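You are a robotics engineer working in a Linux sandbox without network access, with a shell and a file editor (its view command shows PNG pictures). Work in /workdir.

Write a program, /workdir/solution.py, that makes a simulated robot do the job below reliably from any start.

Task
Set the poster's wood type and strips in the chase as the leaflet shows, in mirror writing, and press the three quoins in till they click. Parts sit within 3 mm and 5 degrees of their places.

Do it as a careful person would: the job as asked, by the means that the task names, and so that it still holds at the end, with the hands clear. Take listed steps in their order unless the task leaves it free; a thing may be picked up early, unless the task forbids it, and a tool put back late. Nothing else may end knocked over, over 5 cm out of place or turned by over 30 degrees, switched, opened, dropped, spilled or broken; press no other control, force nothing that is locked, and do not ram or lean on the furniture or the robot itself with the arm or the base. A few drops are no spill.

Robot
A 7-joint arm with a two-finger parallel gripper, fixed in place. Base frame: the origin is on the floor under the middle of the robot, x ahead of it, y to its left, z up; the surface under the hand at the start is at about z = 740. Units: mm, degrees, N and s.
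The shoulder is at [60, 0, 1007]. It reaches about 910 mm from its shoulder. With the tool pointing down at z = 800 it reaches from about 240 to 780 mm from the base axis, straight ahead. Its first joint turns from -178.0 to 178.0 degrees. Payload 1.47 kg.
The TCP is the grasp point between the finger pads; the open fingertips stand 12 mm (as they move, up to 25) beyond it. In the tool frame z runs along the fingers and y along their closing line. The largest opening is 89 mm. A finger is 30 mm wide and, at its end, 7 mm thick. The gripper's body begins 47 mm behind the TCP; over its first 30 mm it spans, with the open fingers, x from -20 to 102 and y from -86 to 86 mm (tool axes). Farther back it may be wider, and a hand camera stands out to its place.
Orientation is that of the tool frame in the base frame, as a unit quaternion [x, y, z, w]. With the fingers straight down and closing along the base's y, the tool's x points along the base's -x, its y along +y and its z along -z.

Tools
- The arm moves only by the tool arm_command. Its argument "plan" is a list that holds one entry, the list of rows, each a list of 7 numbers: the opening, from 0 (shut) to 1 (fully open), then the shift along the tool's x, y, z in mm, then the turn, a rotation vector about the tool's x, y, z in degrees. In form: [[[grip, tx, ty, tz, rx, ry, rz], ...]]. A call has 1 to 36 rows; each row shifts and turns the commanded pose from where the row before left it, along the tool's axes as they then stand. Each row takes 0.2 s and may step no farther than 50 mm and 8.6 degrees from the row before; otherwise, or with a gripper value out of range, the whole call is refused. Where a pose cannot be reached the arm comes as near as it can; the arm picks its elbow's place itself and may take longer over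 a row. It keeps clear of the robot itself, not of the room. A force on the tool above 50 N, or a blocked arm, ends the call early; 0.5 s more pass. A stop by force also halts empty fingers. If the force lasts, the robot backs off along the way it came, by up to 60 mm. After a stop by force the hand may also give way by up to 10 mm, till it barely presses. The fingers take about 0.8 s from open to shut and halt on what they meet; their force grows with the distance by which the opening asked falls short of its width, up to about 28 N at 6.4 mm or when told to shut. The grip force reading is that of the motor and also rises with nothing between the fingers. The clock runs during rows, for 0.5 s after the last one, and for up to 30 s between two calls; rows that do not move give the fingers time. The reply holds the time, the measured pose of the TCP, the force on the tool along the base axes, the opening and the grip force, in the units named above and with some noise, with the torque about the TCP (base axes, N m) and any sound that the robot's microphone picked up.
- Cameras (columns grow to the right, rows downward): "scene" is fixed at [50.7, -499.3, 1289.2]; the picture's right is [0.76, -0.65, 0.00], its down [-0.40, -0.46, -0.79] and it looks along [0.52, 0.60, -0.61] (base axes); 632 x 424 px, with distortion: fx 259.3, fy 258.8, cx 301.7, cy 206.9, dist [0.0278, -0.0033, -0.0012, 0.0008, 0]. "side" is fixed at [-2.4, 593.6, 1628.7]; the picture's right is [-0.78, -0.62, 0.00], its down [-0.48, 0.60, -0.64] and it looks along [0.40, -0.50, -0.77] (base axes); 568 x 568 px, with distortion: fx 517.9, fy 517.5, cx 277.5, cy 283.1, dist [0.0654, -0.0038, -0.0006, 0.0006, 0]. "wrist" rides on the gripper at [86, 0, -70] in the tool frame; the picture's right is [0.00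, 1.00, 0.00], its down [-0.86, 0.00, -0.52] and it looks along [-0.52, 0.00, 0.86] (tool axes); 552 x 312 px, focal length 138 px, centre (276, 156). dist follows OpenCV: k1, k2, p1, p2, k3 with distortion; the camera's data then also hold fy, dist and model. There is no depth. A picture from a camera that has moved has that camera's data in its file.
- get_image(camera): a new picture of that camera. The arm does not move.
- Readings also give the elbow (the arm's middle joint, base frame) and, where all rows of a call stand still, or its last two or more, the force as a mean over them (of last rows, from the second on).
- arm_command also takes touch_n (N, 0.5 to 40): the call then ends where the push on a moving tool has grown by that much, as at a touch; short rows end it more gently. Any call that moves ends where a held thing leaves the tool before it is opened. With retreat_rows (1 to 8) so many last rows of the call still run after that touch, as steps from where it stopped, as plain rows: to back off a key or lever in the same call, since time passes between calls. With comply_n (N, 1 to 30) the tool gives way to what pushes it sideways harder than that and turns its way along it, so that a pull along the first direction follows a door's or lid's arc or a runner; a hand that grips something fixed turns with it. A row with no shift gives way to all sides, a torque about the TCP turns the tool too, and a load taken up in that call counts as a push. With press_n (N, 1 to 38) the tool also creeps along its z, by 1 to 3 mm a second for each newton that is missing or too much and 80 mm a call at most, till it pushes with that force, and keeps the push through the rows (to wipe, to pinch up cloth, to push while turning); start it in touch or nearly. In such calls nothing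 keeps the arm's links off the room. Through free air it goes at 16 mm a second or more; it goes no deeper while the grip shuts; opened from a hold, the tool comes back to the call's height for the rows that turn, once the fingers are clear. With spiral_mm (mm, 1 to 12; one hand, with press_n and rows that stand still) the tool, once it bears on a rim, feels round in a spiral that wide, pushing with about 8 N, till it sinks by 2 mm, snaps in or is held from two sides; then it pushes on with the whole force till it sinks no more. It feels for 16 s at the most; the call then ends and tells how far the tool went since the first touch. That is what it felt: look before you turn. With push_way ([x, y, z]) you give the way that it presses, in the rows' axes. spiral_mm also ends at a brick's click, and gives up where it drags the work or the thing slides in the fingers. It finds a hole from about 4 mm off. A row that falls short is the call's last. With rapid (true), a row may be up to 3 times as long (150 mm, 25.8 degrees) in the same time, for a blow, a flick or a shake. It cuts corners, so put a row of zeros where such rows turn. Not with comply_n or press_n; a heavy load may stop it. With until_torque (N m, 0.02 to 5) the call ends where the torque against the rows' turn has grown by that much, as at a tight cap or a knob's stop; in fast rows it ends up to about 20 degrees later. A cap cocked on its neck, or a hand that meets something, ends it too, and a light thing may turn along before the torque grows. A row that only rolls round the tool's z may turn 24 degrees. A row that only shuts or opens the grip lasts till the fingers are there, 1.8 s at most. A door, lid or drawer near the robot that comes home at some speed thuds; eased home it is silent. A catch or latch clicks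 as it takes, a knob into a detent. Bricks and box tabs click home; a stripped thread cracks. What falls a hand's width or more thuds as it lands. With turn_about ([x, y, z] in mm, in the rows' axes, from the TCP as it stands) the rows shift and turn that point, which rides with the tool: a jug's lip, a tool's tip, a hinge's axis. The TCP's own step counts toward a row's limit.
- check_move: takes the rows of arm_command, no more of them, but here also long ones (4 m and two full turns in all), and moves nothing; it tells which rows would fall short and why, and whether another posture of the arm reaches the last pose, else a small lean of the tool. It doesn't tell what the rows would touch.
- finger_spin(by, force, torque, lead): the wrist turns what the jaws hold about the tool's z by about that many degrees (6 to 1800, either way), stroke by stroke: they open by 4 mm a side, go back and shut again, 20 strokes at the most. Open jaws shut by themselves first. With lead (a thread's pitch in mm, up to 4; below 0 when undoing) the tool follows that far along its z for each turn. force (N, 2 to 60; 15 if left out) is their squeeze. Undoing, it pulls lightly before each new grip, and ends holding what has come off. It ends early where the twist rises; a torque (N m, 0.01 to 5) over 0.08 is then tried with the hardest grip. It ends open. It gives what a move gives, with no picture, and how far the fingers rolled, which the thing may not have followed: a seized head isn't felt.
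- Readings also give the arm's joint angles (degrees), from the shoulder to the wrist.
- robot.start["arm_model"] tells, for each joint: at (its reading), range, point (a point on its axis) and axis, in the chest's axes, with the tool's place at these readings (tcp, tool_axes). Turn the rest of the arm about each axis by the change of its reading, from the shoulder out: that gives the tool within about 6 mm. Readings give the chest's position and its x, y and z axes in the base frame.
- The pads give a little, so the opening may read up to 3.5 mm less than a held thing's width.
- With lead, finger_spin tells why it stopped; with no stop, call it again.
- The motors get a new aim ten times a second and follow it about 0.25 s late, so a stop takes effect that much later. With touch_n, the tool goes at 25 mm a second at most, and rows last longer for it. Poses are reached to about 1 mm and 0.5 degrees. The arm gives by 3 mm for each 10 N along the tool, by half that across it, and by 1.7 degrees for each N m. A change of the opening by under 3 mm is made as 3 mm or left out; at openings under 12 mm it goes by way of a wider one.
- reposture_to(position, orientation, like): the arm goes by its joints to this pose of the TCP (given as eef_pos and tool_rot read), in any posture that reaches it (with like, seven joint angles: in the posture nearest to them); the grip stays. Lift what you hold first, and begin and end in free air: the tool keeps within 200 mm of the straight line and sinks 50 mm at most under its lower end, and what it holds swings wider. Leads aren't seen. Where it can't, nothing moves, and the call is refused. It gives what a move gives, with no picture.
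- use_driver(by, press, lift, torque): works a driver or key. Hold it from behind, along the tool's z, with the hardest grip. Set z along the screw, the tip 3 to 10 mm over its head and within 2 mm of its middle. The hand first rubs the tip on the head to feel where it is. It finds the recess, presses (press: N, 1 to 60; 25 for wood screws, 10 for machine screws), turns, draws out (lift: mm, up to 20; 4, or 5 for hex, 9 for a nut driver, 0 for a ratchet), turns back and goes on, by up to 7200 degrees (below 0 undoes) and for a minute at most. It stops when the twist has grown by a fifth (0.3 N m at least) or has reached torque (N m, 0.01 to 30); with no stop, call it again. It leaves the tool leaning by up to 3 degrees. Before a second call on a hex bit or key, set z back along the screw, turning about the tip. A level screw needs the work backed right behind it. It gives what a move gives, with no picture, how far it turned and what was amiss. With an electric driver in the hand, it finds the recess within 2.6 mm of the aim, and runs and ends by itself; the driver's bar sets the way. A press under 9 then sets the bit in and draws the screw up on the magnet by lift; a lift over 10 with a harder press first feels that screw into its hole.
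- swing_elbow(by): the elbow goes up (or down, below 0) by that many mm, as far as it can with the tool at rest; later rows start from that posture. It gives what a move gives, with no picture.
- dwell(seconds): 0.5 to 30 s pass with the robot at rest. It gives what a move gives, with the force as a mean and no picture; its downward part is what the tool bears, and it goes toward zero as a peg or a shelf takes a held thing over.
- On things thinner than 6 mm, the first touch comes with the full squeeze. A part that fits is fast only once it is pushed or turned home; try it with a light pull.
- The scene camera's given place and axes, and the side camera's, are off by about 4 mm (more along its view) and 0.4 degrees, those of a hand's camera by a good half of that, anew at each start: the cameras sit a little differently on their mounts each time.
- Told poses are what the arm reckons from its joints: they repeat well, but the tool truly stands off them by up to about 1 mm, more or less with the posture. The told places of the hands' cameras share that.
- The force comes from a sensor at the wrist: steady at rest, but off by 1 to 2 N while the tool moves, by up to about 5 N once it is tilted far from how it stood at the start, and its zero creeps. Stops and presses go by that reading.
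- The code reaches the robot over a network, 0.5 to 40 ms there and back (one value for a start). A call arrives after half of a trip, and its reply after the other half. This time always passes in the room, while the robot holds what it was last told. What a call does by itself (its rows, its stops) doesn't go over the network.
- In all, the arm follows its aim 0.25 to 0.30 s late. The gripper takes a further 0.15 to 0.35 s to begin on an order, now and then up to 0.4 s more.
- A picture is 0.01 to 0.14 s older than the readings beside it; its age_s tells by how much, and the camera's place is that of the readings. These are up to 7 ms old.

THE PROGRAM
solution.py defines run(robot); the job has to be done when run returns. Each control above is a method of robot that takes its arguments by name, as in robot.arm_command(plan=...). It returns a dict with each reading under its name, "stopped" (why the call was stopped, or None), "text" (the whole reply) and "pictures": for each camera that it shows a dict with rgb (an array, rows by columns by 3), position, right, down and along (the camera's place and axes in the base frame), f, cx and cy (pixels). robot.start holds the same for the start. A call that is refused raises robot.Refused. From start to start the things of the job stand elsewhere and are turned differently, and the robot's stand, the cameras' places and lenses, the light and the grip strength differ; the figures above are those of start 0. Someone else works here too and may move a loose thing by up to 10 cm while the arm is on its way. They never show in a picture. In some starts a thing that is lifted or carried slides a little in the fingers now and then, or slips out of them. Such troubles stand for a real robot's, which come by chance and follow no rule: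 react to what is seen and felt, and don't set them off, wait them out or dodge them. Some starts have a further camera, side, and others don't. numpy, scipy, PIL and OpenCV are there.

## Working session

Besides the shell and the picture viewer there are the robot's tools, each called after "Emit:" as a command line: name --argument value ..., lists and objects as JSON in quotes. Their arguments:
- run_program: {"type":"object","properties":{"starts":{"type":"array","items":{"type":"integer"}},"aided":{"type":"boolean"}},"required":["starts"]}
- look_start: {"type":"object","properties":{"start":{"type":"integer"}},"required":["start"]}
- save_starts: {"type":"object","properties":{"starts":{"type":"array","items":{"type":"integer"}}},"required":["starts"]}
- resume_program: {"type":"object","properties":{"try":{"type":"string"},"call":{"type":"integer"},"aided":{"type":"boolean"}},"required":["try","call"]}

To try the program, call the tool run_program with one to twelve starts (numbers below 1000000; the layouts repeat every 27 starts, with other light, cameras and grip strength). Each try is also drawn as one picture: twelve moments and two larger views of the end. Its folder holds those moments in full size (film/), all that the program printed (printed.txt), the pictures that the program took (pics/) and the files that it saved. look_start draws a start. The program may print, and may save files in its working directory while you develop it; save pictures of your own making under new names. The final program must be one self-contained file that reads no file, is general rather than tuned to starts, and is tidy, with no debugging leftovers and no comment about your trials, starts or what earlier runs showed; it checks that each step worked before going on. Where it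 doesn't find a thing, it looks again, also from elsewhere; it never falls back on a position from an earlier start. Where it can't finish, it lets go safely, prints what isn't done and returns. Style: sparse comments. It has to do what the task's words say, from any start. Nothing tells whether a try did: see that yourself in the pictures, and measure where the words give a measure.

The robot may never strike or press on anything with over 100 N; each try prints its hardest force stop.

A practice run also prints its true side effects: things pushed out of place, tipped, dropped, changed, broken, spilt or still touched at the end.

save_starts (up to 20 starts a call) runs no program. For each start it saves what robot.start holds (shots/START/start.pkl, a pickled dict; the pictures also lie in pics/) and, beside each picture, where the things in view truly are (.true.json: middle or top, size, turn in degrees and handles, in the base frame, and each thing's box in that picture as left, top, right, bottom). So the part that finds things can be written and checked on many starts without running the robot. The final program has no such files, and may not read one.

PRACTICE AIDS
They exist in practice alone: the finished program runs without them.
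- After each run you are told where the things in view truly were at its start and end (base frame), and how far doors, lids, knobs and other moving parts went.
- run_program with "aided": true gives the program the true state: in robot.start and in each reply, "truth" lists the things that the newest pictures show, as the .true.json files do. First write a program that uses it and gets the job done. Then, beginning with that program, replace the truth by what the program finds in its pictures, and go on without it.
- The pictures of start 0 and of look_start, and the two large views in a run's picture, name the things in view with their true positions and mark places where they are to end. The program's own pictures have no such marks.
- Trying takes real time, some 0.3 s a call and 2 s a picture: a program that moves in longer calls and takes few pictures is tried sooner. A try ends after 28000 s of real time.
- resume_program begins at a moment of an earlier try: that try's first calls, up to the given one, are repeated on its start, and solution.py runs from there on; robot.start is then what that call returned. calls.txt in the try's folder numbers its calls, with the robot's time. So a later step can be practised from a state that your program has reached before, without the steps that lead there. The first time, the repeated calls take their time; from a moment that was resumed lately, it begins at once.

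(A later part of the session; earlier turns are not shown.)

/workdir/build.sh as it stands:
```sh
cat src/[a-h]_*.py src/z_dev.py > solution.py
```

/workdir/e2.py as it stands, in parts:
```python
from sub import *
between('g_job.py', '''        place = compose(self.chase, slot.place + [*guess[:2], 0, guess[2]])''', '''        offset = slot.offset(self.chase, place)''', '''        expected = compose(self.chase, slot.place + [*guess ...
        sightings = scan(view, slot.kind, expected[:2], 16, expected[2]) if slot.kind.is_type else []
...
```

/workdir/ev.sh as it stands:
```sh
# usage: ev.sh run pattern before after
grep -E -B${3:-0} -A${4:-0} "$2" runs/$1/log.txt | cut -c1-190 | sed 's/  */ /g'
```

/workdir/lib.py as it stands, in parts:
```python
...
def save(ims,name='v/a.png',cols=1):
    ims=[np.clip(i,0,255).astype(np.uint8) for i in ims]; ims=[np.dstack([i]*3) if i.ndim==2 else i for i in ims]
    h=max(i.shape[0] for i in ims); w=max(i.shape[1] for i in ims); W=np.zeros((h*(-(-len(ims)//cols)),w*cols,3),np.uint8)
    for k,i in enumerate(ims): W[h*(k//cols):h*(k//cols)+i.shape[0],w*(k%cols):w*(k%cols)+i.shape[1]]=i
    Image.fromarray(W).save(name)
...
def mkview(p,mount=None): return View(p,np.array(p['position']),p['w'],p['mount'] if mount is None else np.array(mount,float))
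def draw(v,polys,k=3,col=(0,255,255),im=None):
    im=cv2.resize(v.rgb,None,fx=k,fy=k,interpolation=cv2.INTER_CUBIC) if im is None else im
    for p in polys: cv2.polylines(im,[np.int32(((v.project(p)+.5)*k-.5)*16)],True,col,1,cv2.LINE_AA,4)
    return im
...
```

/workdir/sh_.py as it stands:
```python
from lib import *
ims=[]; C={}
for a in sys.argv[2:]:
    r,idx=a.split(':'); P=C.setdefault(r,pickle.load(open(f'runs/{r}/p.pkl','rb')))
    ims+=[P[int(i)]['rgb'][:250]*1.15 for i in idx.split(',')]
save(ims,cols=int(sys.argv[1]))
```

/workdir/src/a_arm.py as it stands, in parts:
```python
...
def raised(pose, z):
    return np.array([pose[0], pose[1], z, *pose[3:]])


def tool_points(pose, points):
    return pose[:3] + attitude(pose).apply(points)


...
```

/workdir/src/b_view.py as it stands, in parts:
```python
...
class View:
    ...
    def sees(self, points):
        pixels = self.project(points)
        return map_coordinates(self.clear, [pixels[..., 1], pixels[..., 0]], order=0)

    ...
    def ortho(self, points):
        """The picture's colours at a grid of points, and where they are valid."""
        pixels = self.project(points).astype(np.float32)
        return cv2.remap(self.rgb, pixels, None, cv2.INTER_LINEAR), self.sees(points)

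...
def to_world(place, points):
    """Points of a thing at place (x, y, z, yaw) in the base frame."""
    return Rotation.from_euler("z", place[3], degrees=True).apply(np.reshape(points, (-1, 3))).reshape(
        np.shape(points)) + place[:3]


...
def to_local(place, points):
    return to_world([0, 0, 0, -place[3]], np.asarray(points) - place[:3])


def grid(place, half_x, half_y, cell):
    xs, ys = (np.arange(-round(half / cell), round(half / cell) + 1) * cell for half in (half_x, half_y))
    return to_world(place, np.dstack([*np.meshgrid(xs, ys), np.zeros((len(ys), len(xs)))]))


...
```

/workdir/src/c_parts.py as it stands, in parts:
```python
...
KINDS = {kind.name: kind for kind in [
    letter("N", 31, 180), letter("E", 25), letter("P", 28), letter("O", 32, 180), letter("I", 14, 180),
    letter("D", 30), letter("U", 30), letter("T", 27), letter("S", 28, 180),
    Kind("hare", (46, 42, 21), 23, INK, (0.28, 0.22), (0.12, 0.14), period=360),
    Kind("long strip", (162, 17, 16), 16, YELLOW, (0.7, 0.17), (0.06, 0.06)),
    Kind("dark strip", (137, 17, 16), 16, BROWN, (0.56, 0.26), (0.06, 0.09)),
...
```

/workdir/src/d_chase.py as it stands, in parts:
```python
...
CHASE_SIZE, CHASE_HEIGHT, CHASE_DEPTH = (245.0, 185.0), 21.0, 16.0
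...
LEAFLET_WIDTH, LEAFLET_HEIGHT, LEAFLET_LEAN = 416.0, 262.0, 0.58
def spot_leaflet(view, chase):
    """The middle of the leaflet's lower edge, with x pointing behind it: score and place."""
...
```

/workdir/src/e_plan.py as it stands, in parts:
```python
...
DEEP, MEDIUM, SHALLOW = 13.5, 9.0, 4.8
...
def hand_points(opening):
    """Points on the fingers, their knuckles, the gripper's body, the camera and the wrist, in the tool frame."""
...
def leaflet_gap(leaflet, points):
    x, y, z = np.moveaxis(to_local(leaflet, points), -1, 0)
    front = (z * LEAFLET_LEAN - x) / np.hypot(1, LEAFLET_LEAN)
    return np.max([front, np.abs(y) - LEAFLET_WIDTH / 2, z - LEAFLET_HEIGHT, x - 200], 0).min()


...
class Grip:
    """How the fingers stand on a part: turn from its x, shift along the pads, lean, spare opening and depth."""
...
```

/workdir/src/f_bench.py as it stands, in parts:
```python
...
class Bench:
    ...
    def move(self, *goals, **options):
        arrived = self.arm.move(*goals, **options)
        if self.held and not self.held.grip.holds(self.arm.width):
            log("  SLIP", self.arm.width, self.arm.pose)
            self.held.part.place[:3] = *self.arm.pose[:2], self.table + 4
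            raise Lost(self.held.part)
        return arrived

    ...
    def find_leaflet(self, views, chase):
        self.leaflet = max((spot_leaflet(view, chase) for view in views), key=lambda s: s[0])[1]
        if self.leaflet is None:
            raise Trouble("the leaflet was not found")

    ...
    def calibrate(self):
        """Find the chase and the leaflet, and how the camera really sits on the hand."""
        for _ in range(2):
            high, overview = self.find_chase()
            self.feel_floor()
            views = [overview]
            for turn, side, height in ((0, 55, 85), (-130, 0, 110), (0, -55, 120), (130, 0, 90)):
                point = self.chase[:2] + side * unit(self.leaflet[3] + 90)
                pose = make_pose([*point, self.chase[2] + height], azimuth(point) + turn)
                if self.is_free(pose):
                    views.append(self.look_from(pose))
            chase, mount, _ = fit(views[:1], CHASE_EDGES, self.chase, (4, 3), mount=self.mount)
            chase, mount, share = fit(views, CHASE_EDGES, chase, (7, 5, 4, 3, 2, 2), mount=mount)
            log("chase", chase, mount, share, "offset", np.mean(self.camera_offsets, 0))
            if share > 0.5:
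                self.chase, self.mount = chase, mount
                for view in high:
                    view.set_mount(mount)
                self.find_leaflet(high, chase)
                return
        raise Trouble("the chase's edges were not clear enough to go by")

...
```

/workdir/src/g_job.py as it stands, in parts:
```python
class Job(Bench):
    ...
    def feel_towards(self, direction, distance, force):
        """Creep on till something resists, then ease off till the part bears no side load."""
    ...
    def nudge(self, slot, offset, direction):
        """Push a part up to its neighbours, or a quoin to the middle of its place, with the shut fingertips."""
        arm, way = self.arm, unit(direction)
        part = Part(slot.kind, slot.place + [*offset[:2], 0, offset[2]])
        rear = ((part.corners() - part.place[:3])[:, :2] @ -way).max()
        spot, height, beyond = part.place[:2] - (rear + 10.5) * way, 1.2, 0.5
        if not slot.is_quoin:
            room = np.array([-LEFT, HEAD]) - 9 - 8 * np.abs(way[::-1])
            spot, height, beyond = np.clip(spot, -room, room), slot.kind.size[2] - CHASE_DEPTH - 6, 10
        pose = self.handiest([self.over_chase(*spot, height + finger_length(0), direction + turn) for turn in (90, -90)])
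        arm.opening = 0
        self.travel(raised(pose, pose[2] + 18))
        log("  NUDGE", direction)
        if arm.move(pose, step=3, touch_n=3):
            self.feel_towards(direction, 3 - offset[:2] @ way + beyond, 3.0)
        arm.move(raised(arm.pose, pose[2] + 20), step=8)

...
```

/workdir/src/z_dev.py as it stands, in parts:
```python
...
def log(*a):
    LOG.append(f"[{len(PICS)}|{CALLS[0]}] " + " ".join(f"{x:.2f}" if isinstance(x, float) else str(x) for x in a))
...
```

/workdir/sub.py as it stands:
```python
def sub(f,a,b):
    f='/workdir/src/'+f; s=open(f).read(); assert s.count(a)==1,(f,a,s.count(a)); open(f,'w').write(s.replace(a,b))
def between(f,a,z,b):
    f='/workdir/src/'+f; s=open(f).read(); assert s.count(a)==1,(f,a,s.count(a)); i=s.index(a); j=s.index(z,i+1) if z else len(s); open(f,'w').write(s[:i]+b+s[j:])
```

```bash
cd /workdir; sh ev.sh 021_start60 "SLIP" 8 70
```

```text
[47|260] feel [-0.1 -0.9 0.2 0.9] 2
[48|264] set reglet [ 2. -1.6 0. ] 1.00
[48|264] O [ 817.8 395.2 743.7 27. ]
[50|268] seen O [ 821.5 394.1 739.7 28.1] 0.85 0.95 [ 3.7 -1. -4. 1.1]
[50|268] seen D [ 821.7 394.3 739.7 208.3] 0.72 0.54 [ 3.9 -0.9 -4. 181.3]
[50|268] rest [ 694.4 233.6 743.7 75. ] 0.07
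[50|271] grip 0 0.00 (35, -12) 5 6.26 w 44.90 [ 0.1 0.3 0.1 0.1 0.1 0.1]
[50|273] STOP stopped in row 1: the held thing left the tool; the commanded pose is now the measured one 33.10
[50|273] SLIP 33.10 [807.2 392.2 811.9 28.1 35. -12. ]
[50|273] LOST O
[51|279] SEARCH 1 [(array([ 803. , 356.4, 743.7, 171. ]), np.float64(0.88))]
[51|279] O [ 803. 356.4 743.7 171. ]
[53|283] seen O [ 804.4 355.7 739.7 169.6] 0.86 0.97 [ 1.4 -0.6 -4. -1.4]
[53|283] seen D [ 804. 355.8 739.7 350.2] 0.75 0.57 [ 1. -0.6 -4. 179.2]
[53|283] rest [ 694.4 233.6 743.7 255. ] 0.07
[53|285] TOUCHED 180 -6.40 (30, 0) 10 13.33 [ 0. 0. 30.5 0. 0. 0. ]
[53|286] LOST O
[54|289] SEARCH 1 [(array([ 804.2, 354.3, 743.7, 171. ]), np.float64(0.85))]
[54|289] O [ 804.2 354.3 743.7 171. ]
[56|293] seen O [ 804.6 356.3 739.7 171.9] 0.87 0.98 [ 0.3 2. -4. 0.9]
[56|293] seen D [ 804.4 356.4 739.7 351.9] 0.76 0.54 [ 0.2 2.1 -4. 180.9]
[56|293] rest [ 694.4 233.6 743.7 255. ] 0.07
[56|295] TOUCHED 180 0.00 (30, 0) 5 12.61 [ 0. 0. 30.5 0. 0. 0. ]
[56|296] LOST O
[57|299] SEARCH 1 [(array([ 804.6, 356.3, 743.7, 171. ]), np.float64(0.86))]
[57|299] O [ 804.6 356.3 743.7 171. ]
[59|303] seen O [ 804.9 357.6 739.7 174.8] 0.86 0.94 [ 0.3 1.3 -4. 3.8]
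[59|303] seen D [804.6 357.5 739.7 -6.1] 0.76 0.54 [ 0. 1.1 -4. -177.1]
[59|303] rest [ 694.4 233.6 743.7 255. ] 0.07
[59|305] TOUCHED 180 -6.40 (30, 0) 10 13.33 [ 0. -0. 19.4 -0. -0. 0. ]
[59|306] LOST O
[60|309] SEARCH 1 [(array([ 803.2, 356.4, 743.7, 171. ]), np.float64(0.86))]
[71|331] SURVEY 11 missing []
[71|331] O [ 803.2 356.4 743.7 171. ]
[73|335] seen O [ 804.9 357.8 739.7 175.1] 0.87 0.95 [ 1.7 1.4 -4. 4.1]
[73|335] seen D [ 804.4 357.8 739.7 355.2] 0.76 0.54 [ 1.2 1.4 -4. 184.2]
[73|335] rest [ 718.4 5.6 743.7 165. ] 0.06
[73|337] TOUCHED 180 -6.40 (30, 0) 10 13.33 [ 0. 0. 16. 0. 0. 0.]
[73|338] LOST O
[74|341] SEARCH 1 [(array([ 804.6, 356.3, 743.7, 171. ]), np.float64(0.86))]
[74|341] O [ 804.6 356.3 743.7 171. ]
[76|345] seen O [ 804.9 357.5 739.7 175.2] 0.85 0.97 [ 0.2 1.1 -4. 4.2]
[76|345] seen D [804.5 357.4 739.7 -6.2] 0.75 0.52 [ -0.1 1. -4. -177.2]
[76|345] rest [ 718.4 5.6 743.7 165. ] 0.06
[76|347] TOUCHED 180 -6.40 (30, 0) 5 12.61 [ 0. 0. 15.2 -0. -0. -0. ]
[76|348] LOST O
[77|351] SEARCH 1 [(array([ 803.4, 357.7, 743.7, 171. ]), np.float64(0.84))]
[77|351] O [ 803.4 357.7 743.7 171. ]
[79|355] seen O [ 804.8 357.9 739.7 175.5] 0.87 0.96 [ 1.4 0.2 -4. 4.5]
[79|355] seen D [804.5 357.9 739.7 -5.6] 0.75 0.58 [ 1.1 0.2 -4. -176.6]
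[79|355] rest [ 718.4 5.6 743.7 165. ] 0.06
[79|357] TOUCHED 180 -6.40 (30, 0) 5 12.61 [ 0. 0. 11. -0. 0. -0.]
[79|358] LOST O
[80|361] SEARCH 1 [(array([ 804.6, 356.4, 743.7, 171. ]), np.float64(0.86))]
[80|361] O [ 804.6 356.4 743.7 171. ]
[82|365] seen O [805. 357.7 739.7 -4.3] 0.85 0.94 [ 0.4 1.3 -4. -175.3]
[82|365] seen D [ 805.2 357.7 739.7 175.5] 0.75 0.55 [ 0.6 1.3 -4. 4.5]
[82|365] LOST O
[83|368] SEARCH 1 [(array([ 803.3, 356.5, 743.7, 171. ]), np.float64(0.86))]
[94|390] SURVEY 11 missing []
[94|390] O [ 803.3 356.5 743.7 171. ]
[96|394] seen O [ 805.1 357.8 739.7 175.3] 0.85 0.95 [ 1.8 1.4 -4. 4.3]
[96|394] seen D [ 804.6 357.9 739.7 354.9] 0.74 0.56 [ 1.3 1.4 -4. 183.9]
[96|394] rest [ 478.4 -150.4 743.7 0. ] 0.05
[96|396] TOUCHED 180 -6.40 (30, 0) 10 13.33 [ 0. 0. 9.8 0. 0. 0. ]
[96|397] LOST O
[97|400] SEARCH 1 [(array([ 803.4, 356.6, 743.7, 171. ]), np.float64(0.85))]
[97|400] O [ 803.4 356.6 743.7 171. ]
[99|404] seen O [ 805. 358. 739.7 175. ] 0.86 0.90 [ 1.6 1.4 -4. 4. ]
[99|404] seen D [ 804.9 358. 739.7 175.4] 0.73 0.54 [ 1.6 1.4 -4. 4.4]
[99|404] rest [ 478.4 -150.4 743.7 0. ] 0.05
[99|406] RIM 7.33
[99|408] grip 180 -6.40 (30, 0) 10 13.33 w 42.10 [ 0.6 0.7 9. -0. 0.1 -0.2]
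[99|412] down [ 0. 0. 0.9 0. 0. 0. ]
[99|414] O [ 478.4 -150.4 743.7 0. ]
[99|416] POSTURE [65.9, -10.5, -82.3, 124.4, -12.2, 57.5, 9.1] [-10.8, -1.3, -8.2, 124.9, -0.3, 56.1, 0.0] [ 0.9 -0.9 -0.2 0.2 0.2 0. ]
[101|420] seen O [ 478.8 -150.4 743.7 0.3] 0.95 1.00 [ 0.3 -0. 0. 0.3]
[101|420] seen D [ 479.3 -150.4 743.7 180.4] 0.82 0.50 [ 0.8 -0. 0. 180.4]
[101|420] seen U [ 479. -150.3 743.7 179.5] 0.68 0.41 [ 0.5 0.1 0. 179.5]
```

```bash
cd /workdir && sh ev.sh 021_start43 "NUDGE" 5 2 | head -80; grep -h "stage\|quoin \|press" runs/021_start*/log.txt | cut -c1-100 | sed 's/  */ /g' | awk '{printf "%s; ", $0} END {print ""}' | cut -c1-6000
```

```text
[17|45] hand [-1.8 -0.3] -0.10 1.00 16.70
[17|47] stage 0.00 16.70
[17|54] feel [ 0.3 -1.1 -0.1 1. ] 2
[17|58] feel [ 0.4 -0.9 0.2 0.9] 2
[18|62] set dark strip [ 0.8 -3. -0.3] 1.00
[18|63] NUDGE 90
[18|67] feel [-1. -1.4 -0.1 1.3] 2
[19|70] set dark strip [ 0.8 -1.3 -0.1] 1.00
--
[22|80] hand [ 0. 0.] -0.30 1.00 16.70
[22|82] stage 0.00 16.70
[22|89] feel [-1.1 -1.1 -0.2 1.2] 2
[22|93] feel [-0.9 -0.8 0.2 0.6] 2
[23|97] set long strip [ 2.9 -4.9 -0.8] 1.00
[23|98] NUDGE 90
[23|102] feel [ 2.3 -1.1 -0. 0.7] 2
[24|106] set long strip [ 3.4 -0.1 0. ] 1.00
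--
[73|427] hand [-0.4 -0.2] -0.30 0.89 42.00
[73|429] stage 0.00 42.00
[73|436] feel [-1.1 -1. -0. 0.9] 2
[73|440] feel [ 0.3 -0.7 -0.3 1.2] 2
[74|444] set S [ 4.5 -2.2 3.3] 0.88
[74|445] NUDGE 180
[75|449] set S [ 4.5 -2.2 3.3] 0.88
[75|450] NUDGE 180
[75|454] feel [-2.8 -0.2 0.1 1.5] 2
[76|457] set S [ 4.2 -2.1 3. ] 0.87
[76|458] NUDGE 180
[76|462] feel [ 0.8 -1.3 0.2 0.9] 2
[77|465] set S [ 0.3 -1.8 2.2] 0.88
--
[80|475] hand [ 0.3 -0.2] -0.10 0.53 9.90
[80|477] stage 0.00 9.90
[80|484] feel [-0.8 -0.9 -0.2 0.8] 2
[80|487] feel [-0.7 -1.4 -0.2 0.4] 1
[81|491] set rule [ 4.9 -1.3 -0.3] 1.00
[81|492] NUDGE 180
[81|496] feel [-0.3 -0.2 0.1 1. ] 2
[82|499] set rule [ 3.4 -1.1 -0.2] 0.92
--
[89|536] hand [-2. -1.4] 1.10 0.38 16.70
[89|538] stage 0.00 16.70
[89|545] feel [-0.9 -0.7 -0.3 1. ] 2
[89|549] feel [-0.7 -1. 0. 1. ] 2
[90|553] set dark strip [ 2. -2.3 0.1] 1.00
[90|554] NUDGE 90
[90|558] feel [-0.5 -1.3 -0.1 1.5] 2
[91|561] set dark strip [ 2.1 -0.5 -0.1] 1.00
[17|47] stage 0.00 16.70; [22|82] stage 0.00 16.70; [27|118] stage 0.00 42.00; [31|145] stage 0.00 42.00; [35|172] stage 0.00 42.00; [39|199] stage 0.00 42.00; [43|226] stage 0.00 42.00; [47|253] stage 0.00 7.90; [53|294] stage 0.00 42.00; [57|322] stage 0.00 42.00; [61|349] stage 0.00 42.00; [65|376] stage 0.00 42.00; [69|403] stage 0.00 42.00; [73|429] stage 0.00 42.00; [80|477] stage 0.00 9.90; [85|511] stage 0.00 16.70; [89|538] stage 0.00 16.70; [91|561] short quoin [ 378.1 -224.5 743.6 90. ]; [93|565] seen short quoin [ 375.7 -225.6 743.6 89.8] 0.97 0.98 [-2.4 -1.1 0. -0.2]; [93|565] seen long quoin [ 375.7 -232.7 743.6 89.9] 0.84 0.77 [-2.5 -8.2 0. -0.1]; [94|573] quoin 0 17.20 [ 0.2 0.1 -0.6]; [95|577] set short quoin [ 1.1 0.7 -0.1] 1.00; [95|577] short quoin [363.3 -49. 743.6 90. ]; [97|581] seen short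 quoin [359.9 -54.2 739.6 88. ] 0.95 1.00 [-3.4 -5.2 -4. -2. ]; [97|581] seen long quoin [359.6 -61.3 739.6 88. ] 0.77 0.77 [ -3.7 -12.3 -4. -2. ]; [98|589] quoin 0 17.20 [-0.1 -0.3 -0.4]; [99|593] set short quoin [ 1.3 0.7 0.4] 1.00; [99|593] long quoin [ 375.9 -303.3 743.6 90.3]; [101|597] seen long quoin [ 376.2 -303.4 743.6 89.9] 0.95 1.00 [ 0.3 -0.1 0. -0.4]; [102|605] quoin 0 17.20 [ 0. 0.1 -0.6]; [103|609] set long quoin [ 0.3 -1.3 -0. ] 1.00; [104|611] set short quoin [ 1.1 0.7 0. ] 1.00; [104|625] press 1.19 True [-2. -0.4 27.2] [ -7. -1.6 -16.8 0. 0. 0. ]; [105|628] set short quoin [ 0.9 0.7 -0.2] 0.98; [105|641] press 1.38 True [-2.5 -0.9 25.9] [ -5.1 -1.3 -15.1 0. 0. 0. ]; [106|644] set long quoin [ 0.3 -1.4 -0.1] 1.00; [106|652] press 1.31 True [-2.7 0.4 16.9] [-2.2 0.1 -7.7 0. 0. 0. ]; [17|47] stage 0.00 16.80; [21|74] stage 0.00 16.80; [25|101] stage 0.00 42.00; [29|128] stage 0.00 42.00; [33|155] stage 0.00 42.00; [37|182] stage 0.00 42.00; [41|209] stage 0.00 42.00; [49|252] stage 0.00 8.10; [55|292] stage 0.00 42.00; [59|319] stage 0.00 42.00; [63|346] stage 0.00 42.00; [67|373] stage 0.00 42.00; [71|400] stage 0.00 42.00; [75|427] stage 0.00 42.00; [79|454] stage 0.00 9.90; [83|481] stage 0.00 16.80; [87|508] stage 0.00 16.80; [88|523] short quoin [ 360.3 -181.3 743.9 90. ]; [90|527] seen short quoin [ 358.7 -181.8 743.9 91. ] 0.97 1.00 [-1.6 -0.5 0. 1. ]; [90|527] z long quoin -2.10 4 0.81; [90|527] seen long quoin [ 358.8 -189.1 743.9 90.9] 0.83 0.78 [-1.5 -7.7 0. 0.9]; [91|535] quoin 0 17.20 [ 0. 0.4 -0.7]; [92|539] set short quoin [-2.3 0.3 0.3] 1.00; [92|539] short quoin [ 396.6 1.7 743.9 32.7]; [94|543] seen short quoin [393.7 -2.2 739.9 33.1] 0.95 1.00 [-3. -3.9 -4. 0.4]; [94|543] seen long quoin [ 399.6 1.7 739.9 33.1] 0.80 0.78 [ 3. -0.1 -4. 0.3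]; [95|551] quoin 0 17.20 [-1.4 0.8 0.3]; [96|555] set short quoin [-1.7 0.4 -0.9] 0.98; [96|555] long quoin [ 362.8 -258.5 743.9 93.1]; [98|559] seen long quoin [ 360. -259.6 743.9 91.2] 0.96 0.98 [-2.7 -1.1 0. -1.9]; [99|567] quoin 0 17.20 [ 0.4 0.1 -0.7]; [100|571] set long quoin [-0.2 1.7 0.5] 1.00; [101|573] set short quoin [ 1.3 0.5 0.5] 1.00; [101|587] press 1.19 True [-3.1 -0.4 26.1] [ -6.1 0.1 -16.8 0. 0. 0. ]; [102|590] set short quoin [ 1.4 0.4 -0.3] 1.00; [102|605] press 1.19 True [-0.8 -0.2 25.2] [ -7.7 -1.7 -18.3 0. 0. 0. ]; [103|608] set long quoin [-0.3 1.7 0.4] 1.00; [103|622] press 1.19 True [-1.5 -0.9 24.9] [ -6.2 -2.9 -16.8 0. 0. 0. ]; [17|49] stage 0.00 16.80; [21|76] stage 0.00 16.80; [27|116] stage 0.00 42.10; [31|143] stage 0.00 42.10; [35|169] stage 0.00 42.10; [39|196] stage 0.00 42.10; [43|222] stage 0.00 42.10; [47|249] stage 0.00 8.10; [102|428] stage 0.00 42.10; [106|454] stage 0.00 42.10; [110|481] stage 0.00 42.10; [114|508] stage 0.00 42.10; [118|535] stage 0.00 42.10; [122|561] stage 0.00 42.10; [126|588] stage 0.00 9.90; [133|636] stage 0.00 16.80; [137|663] stage 0.00 16.80; [138|678] short quoin [ 407.6 -105.1 743.7 90. ]; [140|682] seen short quoin [ 407.4 -105.6 743.7 90. ] 0.97 1.00 [-0.2 -0.5 0. 0. ]; [140|682] seen long quoin [ 407.4 -112.9 743.7 90. ] 0.83 0.78 [-0.2 -7.7 0. 0. ]; [141|690] quoin 0 17.20 [ 0.7 0.3 0. ]; [142|694] set short quoin [ 1.9 0.2 -0.5] 1.00; [142|694] short quoin [ 407.7 -177.2 743.7 90. ]; [144|698] seen short quoin [ 407.5 -177.8 743.7 90.1] 0.97 1.00 [-0.2 -0.6 0. 0.1]; [144|698] seen long quoin [ 407.5 -184.9 743.7 90. ] 0.83 0.79 [-0.2 -7.7 0. 0. ]; [145|706] quoin 0 17.20 [ 0.7 0.3 -0.1]; [146|710] set short quoin [ 2.2 0.1 -0. ] 1.00; [146|710] long quoin [ 408.6 -254.5 743.7 86.9]; [148|714] seen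 long quoin [ 407.9 -255.6 743.7 90.1] 0.94 1.00 [-0.7 -1.1 0. 3.2]; [149|722] quoin 0 17.20 [ 0.6 0.1 -0.1]; [150|726] set long quoin [-0.2 1.5 0.2] 1.00; [151|728] set short quoin [ 1.1 0.1 -0.3] 1.00; [151|740] press 1.27 True [-3.3 -0.3 22.8] [ -3.9 -1.7 -13.7 0. 0. 0. ]; [152|743] set short quoin [ 1.9 0.1 0.1] 1.00; [152|756] press 1.27 True [-3.3 -0.5 25.6] [ -5.7 -2.2 -15.2 0. 0. 0. ]; [153|759] set long quoin [-0.1 1.8 0.3] 1.00; [153|770] press 1.35 True [-3.7 -1.1 25.9] [ -4.9 -1.4 -12.2 0. 0. 0. ]; 
```

```bash
cd /workdir && python sh_.py 2 021_start60:49,50,51,52,97,98; ls runs/021_start60 runs/021_start60/film | head -40; for r in 019_start37 019_start38 019_start39 019_start40 019_start41 019_start42 019_start61 019_start63 021_start43 021_start56 021_start60; do echo $r $(grep -c NUDGE runs/$r/log.txt) $(grep "set .* strip" runs/$r/log.txt | cut -d' ' -f4- | sed 's/  */ /g;s/set //;s/ strip//' | head -6); done
```

```text
runs/021_start60:
calls.txt
film
film.png
log.txt
p.pkl
pics
printed.txt
solution.py

runs/021_start60/film:
00_0s.png
01_39s.png
02_100s.png
03_148s.png
04_207s.png
05_288s.png
06_444s.png
07_626s.png
08_774s.png
09_904s.png
10_1115s.png
11_1293s.png
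019_start37 1 dark [ 1.4 -3. 0.4] 1.00 dark [ 1.2 -0.7 0.2] 1.00 long [ 2.4 -2.3 0.1] 1.00
019_start38 3 dark [ 0.1 -2.1 0.1] 1.00 long [ 2.7 -1.6 0.7] 1.00 long [ 2.1 -1.8 0.1] 1.00 dark [ 2.3 -2.8 0.4] 1.00 dark [ 2. -1.7 -0.1] 1.00
019_start39 0 dark [ 1.1 -0. -0.2] 1.00 long [ 1.5 -1.5 -0.3] 1.00 long [ 1.5 -0.6 0.1] 1.00 dark [ 1.8 -0. -0.2] 1.00
019_start40 0 dark [ 0.6 -0. 0. ] 1.00 long [ 2.8 -1.4 0.3] 1.00 long [ 2.5 -1.9 -0.4] 1.00 dark [ 1.7 -0. -0. ] 1.00
019_start41 3 dark [ 1.4 -2.3 0.2] 1.00 long [ 2.2 -1.6 0.3] 1.00 long [ 2.3 -2. 0.5] 1.00 dark [ 1.3 -1.7 0.2] 1.00
019_start42 2 dark [ 0.8 -3.1 -0.3] 1.00 dark [ 2.1 -0.6 -0.4] 1.00 long [ 2.9 -1.7 -0.4] 1.00 long [ 2.4 -1.6 0.2] 1.00 dark [ 2.1 -2.2 0.1] 1.00
019_start61 2 dark [ 1. -2.5 0.2] 1.00 dark [ 1.6 -1. 0.5] 1.00 long [ 1.9 -0.9 0.4] 1.00 long [ 1.8 -1.5 -0.2] 1.00 dark [ 2.4 -1.7 -0.4] 1.00
019_start63 2 dark [ 0.8 -3. 0.2] 1.00 dark [ 0.9 -1.1 0.1] 1.00 long [ 1.6 -1.5 0.2] 1.00 long [ 2.3 -1.8 -0.1] 1.00 dark [ 2.3 -2.3 0. ] 1.00 dark [ 2.4 -2. 0. ] 1.00
021_start43 7 dark [ 0.8 -3. -0.3] 1.00 dark [ 0.8 -1.3 -0.1] 1.00 long [ 2.9 -4.9 -0.8] 1.00 long [ 3.4 -0.1 0. ] 1.00 long [ 1.8 -0.5 -0. ] 1.00 dark [ 2. -2.3 0.1] 1.00
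021_start56 0 dark [ 0.8 -0. 0. ] 1.00 long [ 0. -1.1 -0.1] 1.00 long [ 0. -1.5 -0.1] 1.00 dark [ 2.3 -0. -0. ] 1.00
021_start60 1 dark [ 1.2 -0. -0.1] 0.96 long [ 2.6 -1.8 -0.1] 1.00 long [ 3.1 -1.6 -0.3] 1.00 dark [ 2. -0. -0.5] 0.98
```

View /workdir/v/a.png

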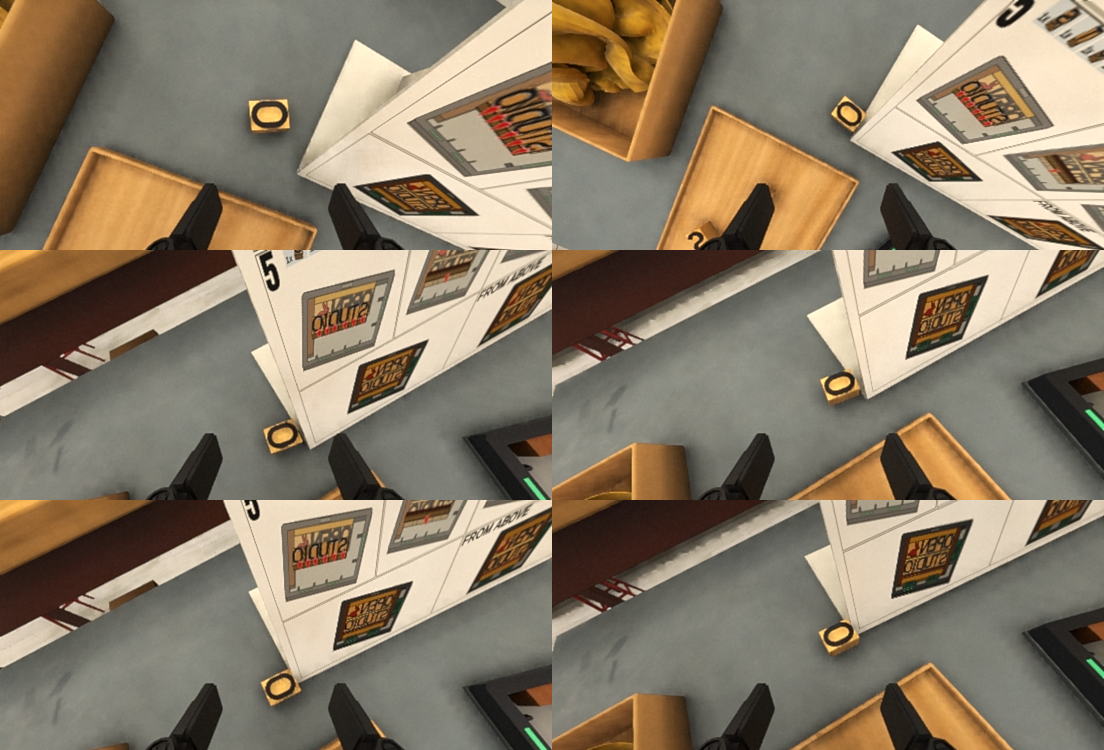

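View /workdir/runs/021_start60/film.png

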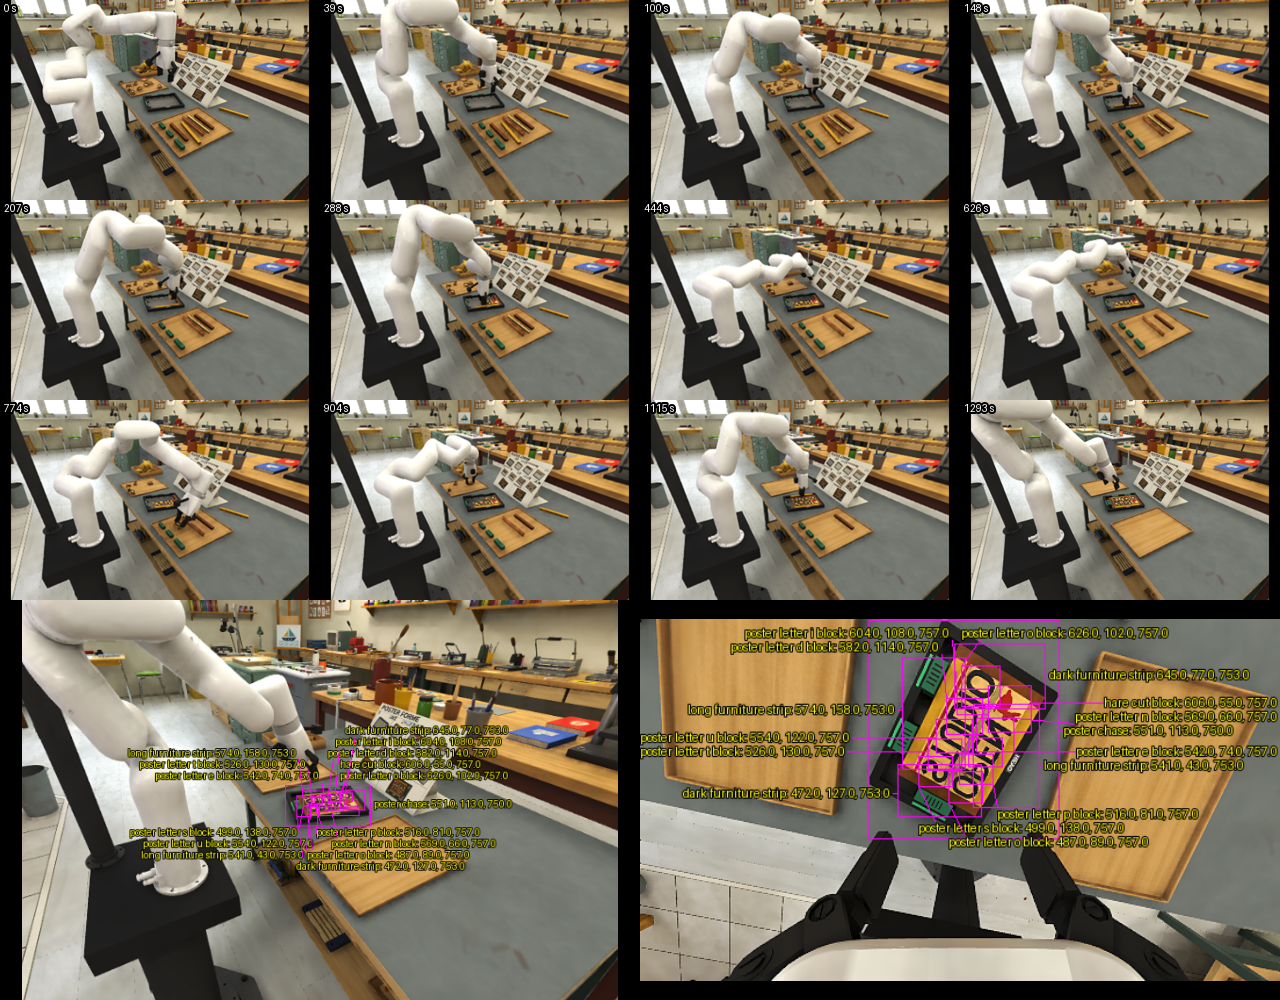

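```bash
cd /workdir && cat > t37.py <<'EOF'
from lib import *
def leaf_of(run):
    P=pickle.load(open(f'runs/{run}/p.pkl','rb')); m=P[12]['mount']; ch=P[12]['chase']
    high=[mkview(p,m) for p in P[:2]]
    return P,max((spot_leaflet(v,ch) for v in high),key=lambda s:s[0])[1]
def poly(L):
    w=LEAFLET_WIDTH/2; h=LEAFLET_HEIGHT*0.6
    return to_world(L,np.array([[0,-w,0],[0,w,0],[h*LEAFLET_LEAN,w,h],[h*LEAFLET_LEAN,-w,h]]))
if __name__=='__main__':
    P,L=leaf_of('021_start60'); print(L)
    ims=[]
    for i in (49,52,55,98):
        v=mkview(P[i]); ims.append(draw(v,[poly(L)],k=2)[:500,300:1104])
    save(ims,cols=2)
    for g,pl in ((Grip(KINDS['O'],180,-6.4,(30,0),10,13.5),[804.4,355.7,739.7,169.6]),(Grip(KINDS['O'],0,0,(35,-12),5,13.5),[821.5,394.1,739.7,28.1])):
        pose=g.pose(np.array(pl))
        print([round(leaflet_gap(L,tool_points(raised(pose,pose[2]+dz),hand_points(g.opening))),1) for dz in (0,10,20,30,60)], to_local(L,pl[:3]))
EOF
python t37.py
```

```text
[770.38 115.23 739.75  -1.94]
[np.float64(-1.0), np.float64(-1.0), np.float64(-1.0), np.float64(0.3), np.float64(13.9)] [ 25.85 241.48  -0.05]
[np.float64(9.1), np.float64(13.0), np.float64(14.8), np.float64(17.3), np.float64(25.0)] [ 41.64 280.44  -0.05]
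```

View /workdir/v/a.png

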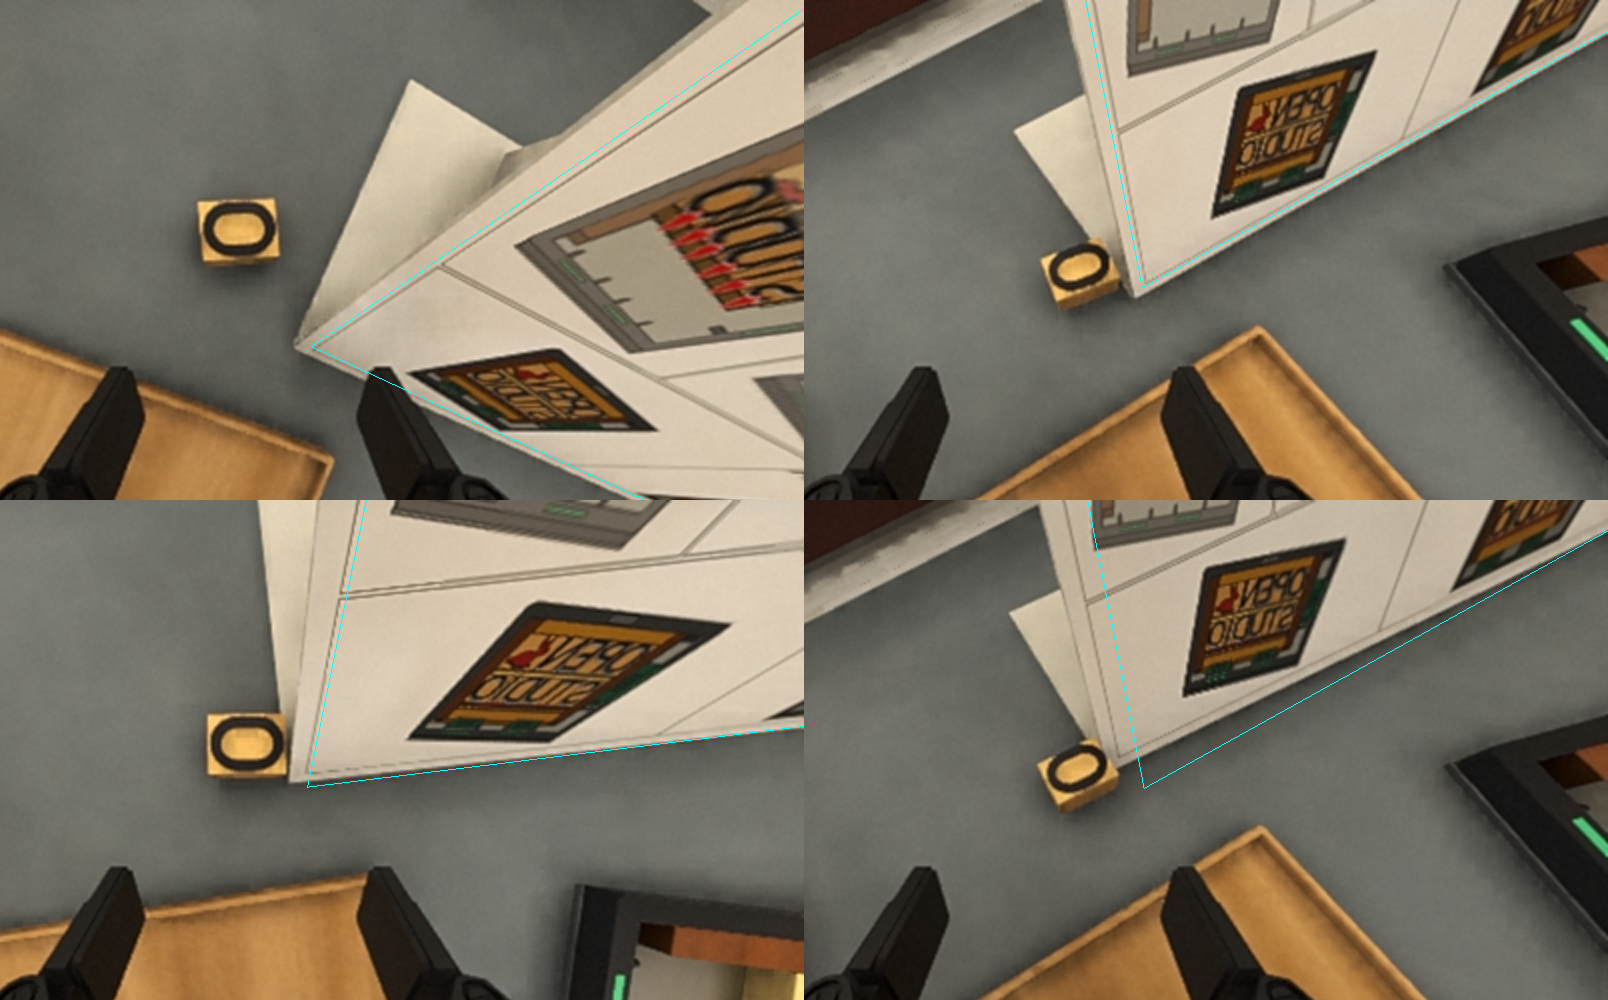

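```bash
cd /workdir && cat > e3.py <<'EOF'
from sub import *
sub('g_job.py', '''slot.kind.size[2] - CHASE_DEPTH - 6, 10''', '''slot.kind.size[2] - CHASE_DEPTH - SHALLOW, 10''')
sub('g_job.py', '''        if arm.move(pose, step=3, touch_n=3):
            self.feel_towards(direction''', '''        if arm.move(pose, step=3, touch_n=3) or (arm.pose[2] < pose[2] + 2 and arm.move(raised(pose, arm.pose[2] + 1))):
            self.feel_towards(direction''')
sub('f_bench.py', '''                self.find_leaflet(high, chase)
                return''', '''                self.find_leaflet(high, chase)
                log("leaflet", self.leaflet)
                return''')
EOF
python e3.py && sh build.sh && cat > t38.py <<'EOF'
from t37 import *
ims=[]
for run in sys.argv[1:]:
    P,L=leaf_of(run); m=P[12]['mount']
    for side in (-1,1):
        c=to_world(L,[0,side*208,0]); best=min(range(2,15),key=lambda i:np.linalg.norm(P[i]['position']-c)+1e4*(not mkview(P[i],m).sees(np.array([c]))[0]))
        v=mkview(P[best],m); pts=grid([*c,L[3]],50,50,0.5); ims.append(cv2.line(cv2.line(v.ortho(pts)[0].copy(),(100,0),(100,200),(0,255,255)),(0,100),(200,100),(0,255,255)))
save(ims,cols=6)
EOF
python t38.py 021_start60 021_start56 021_start43 019_start37 019_start38 019_start39 019_start40 019_start41 019_start42
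```

```text
(no output)
```

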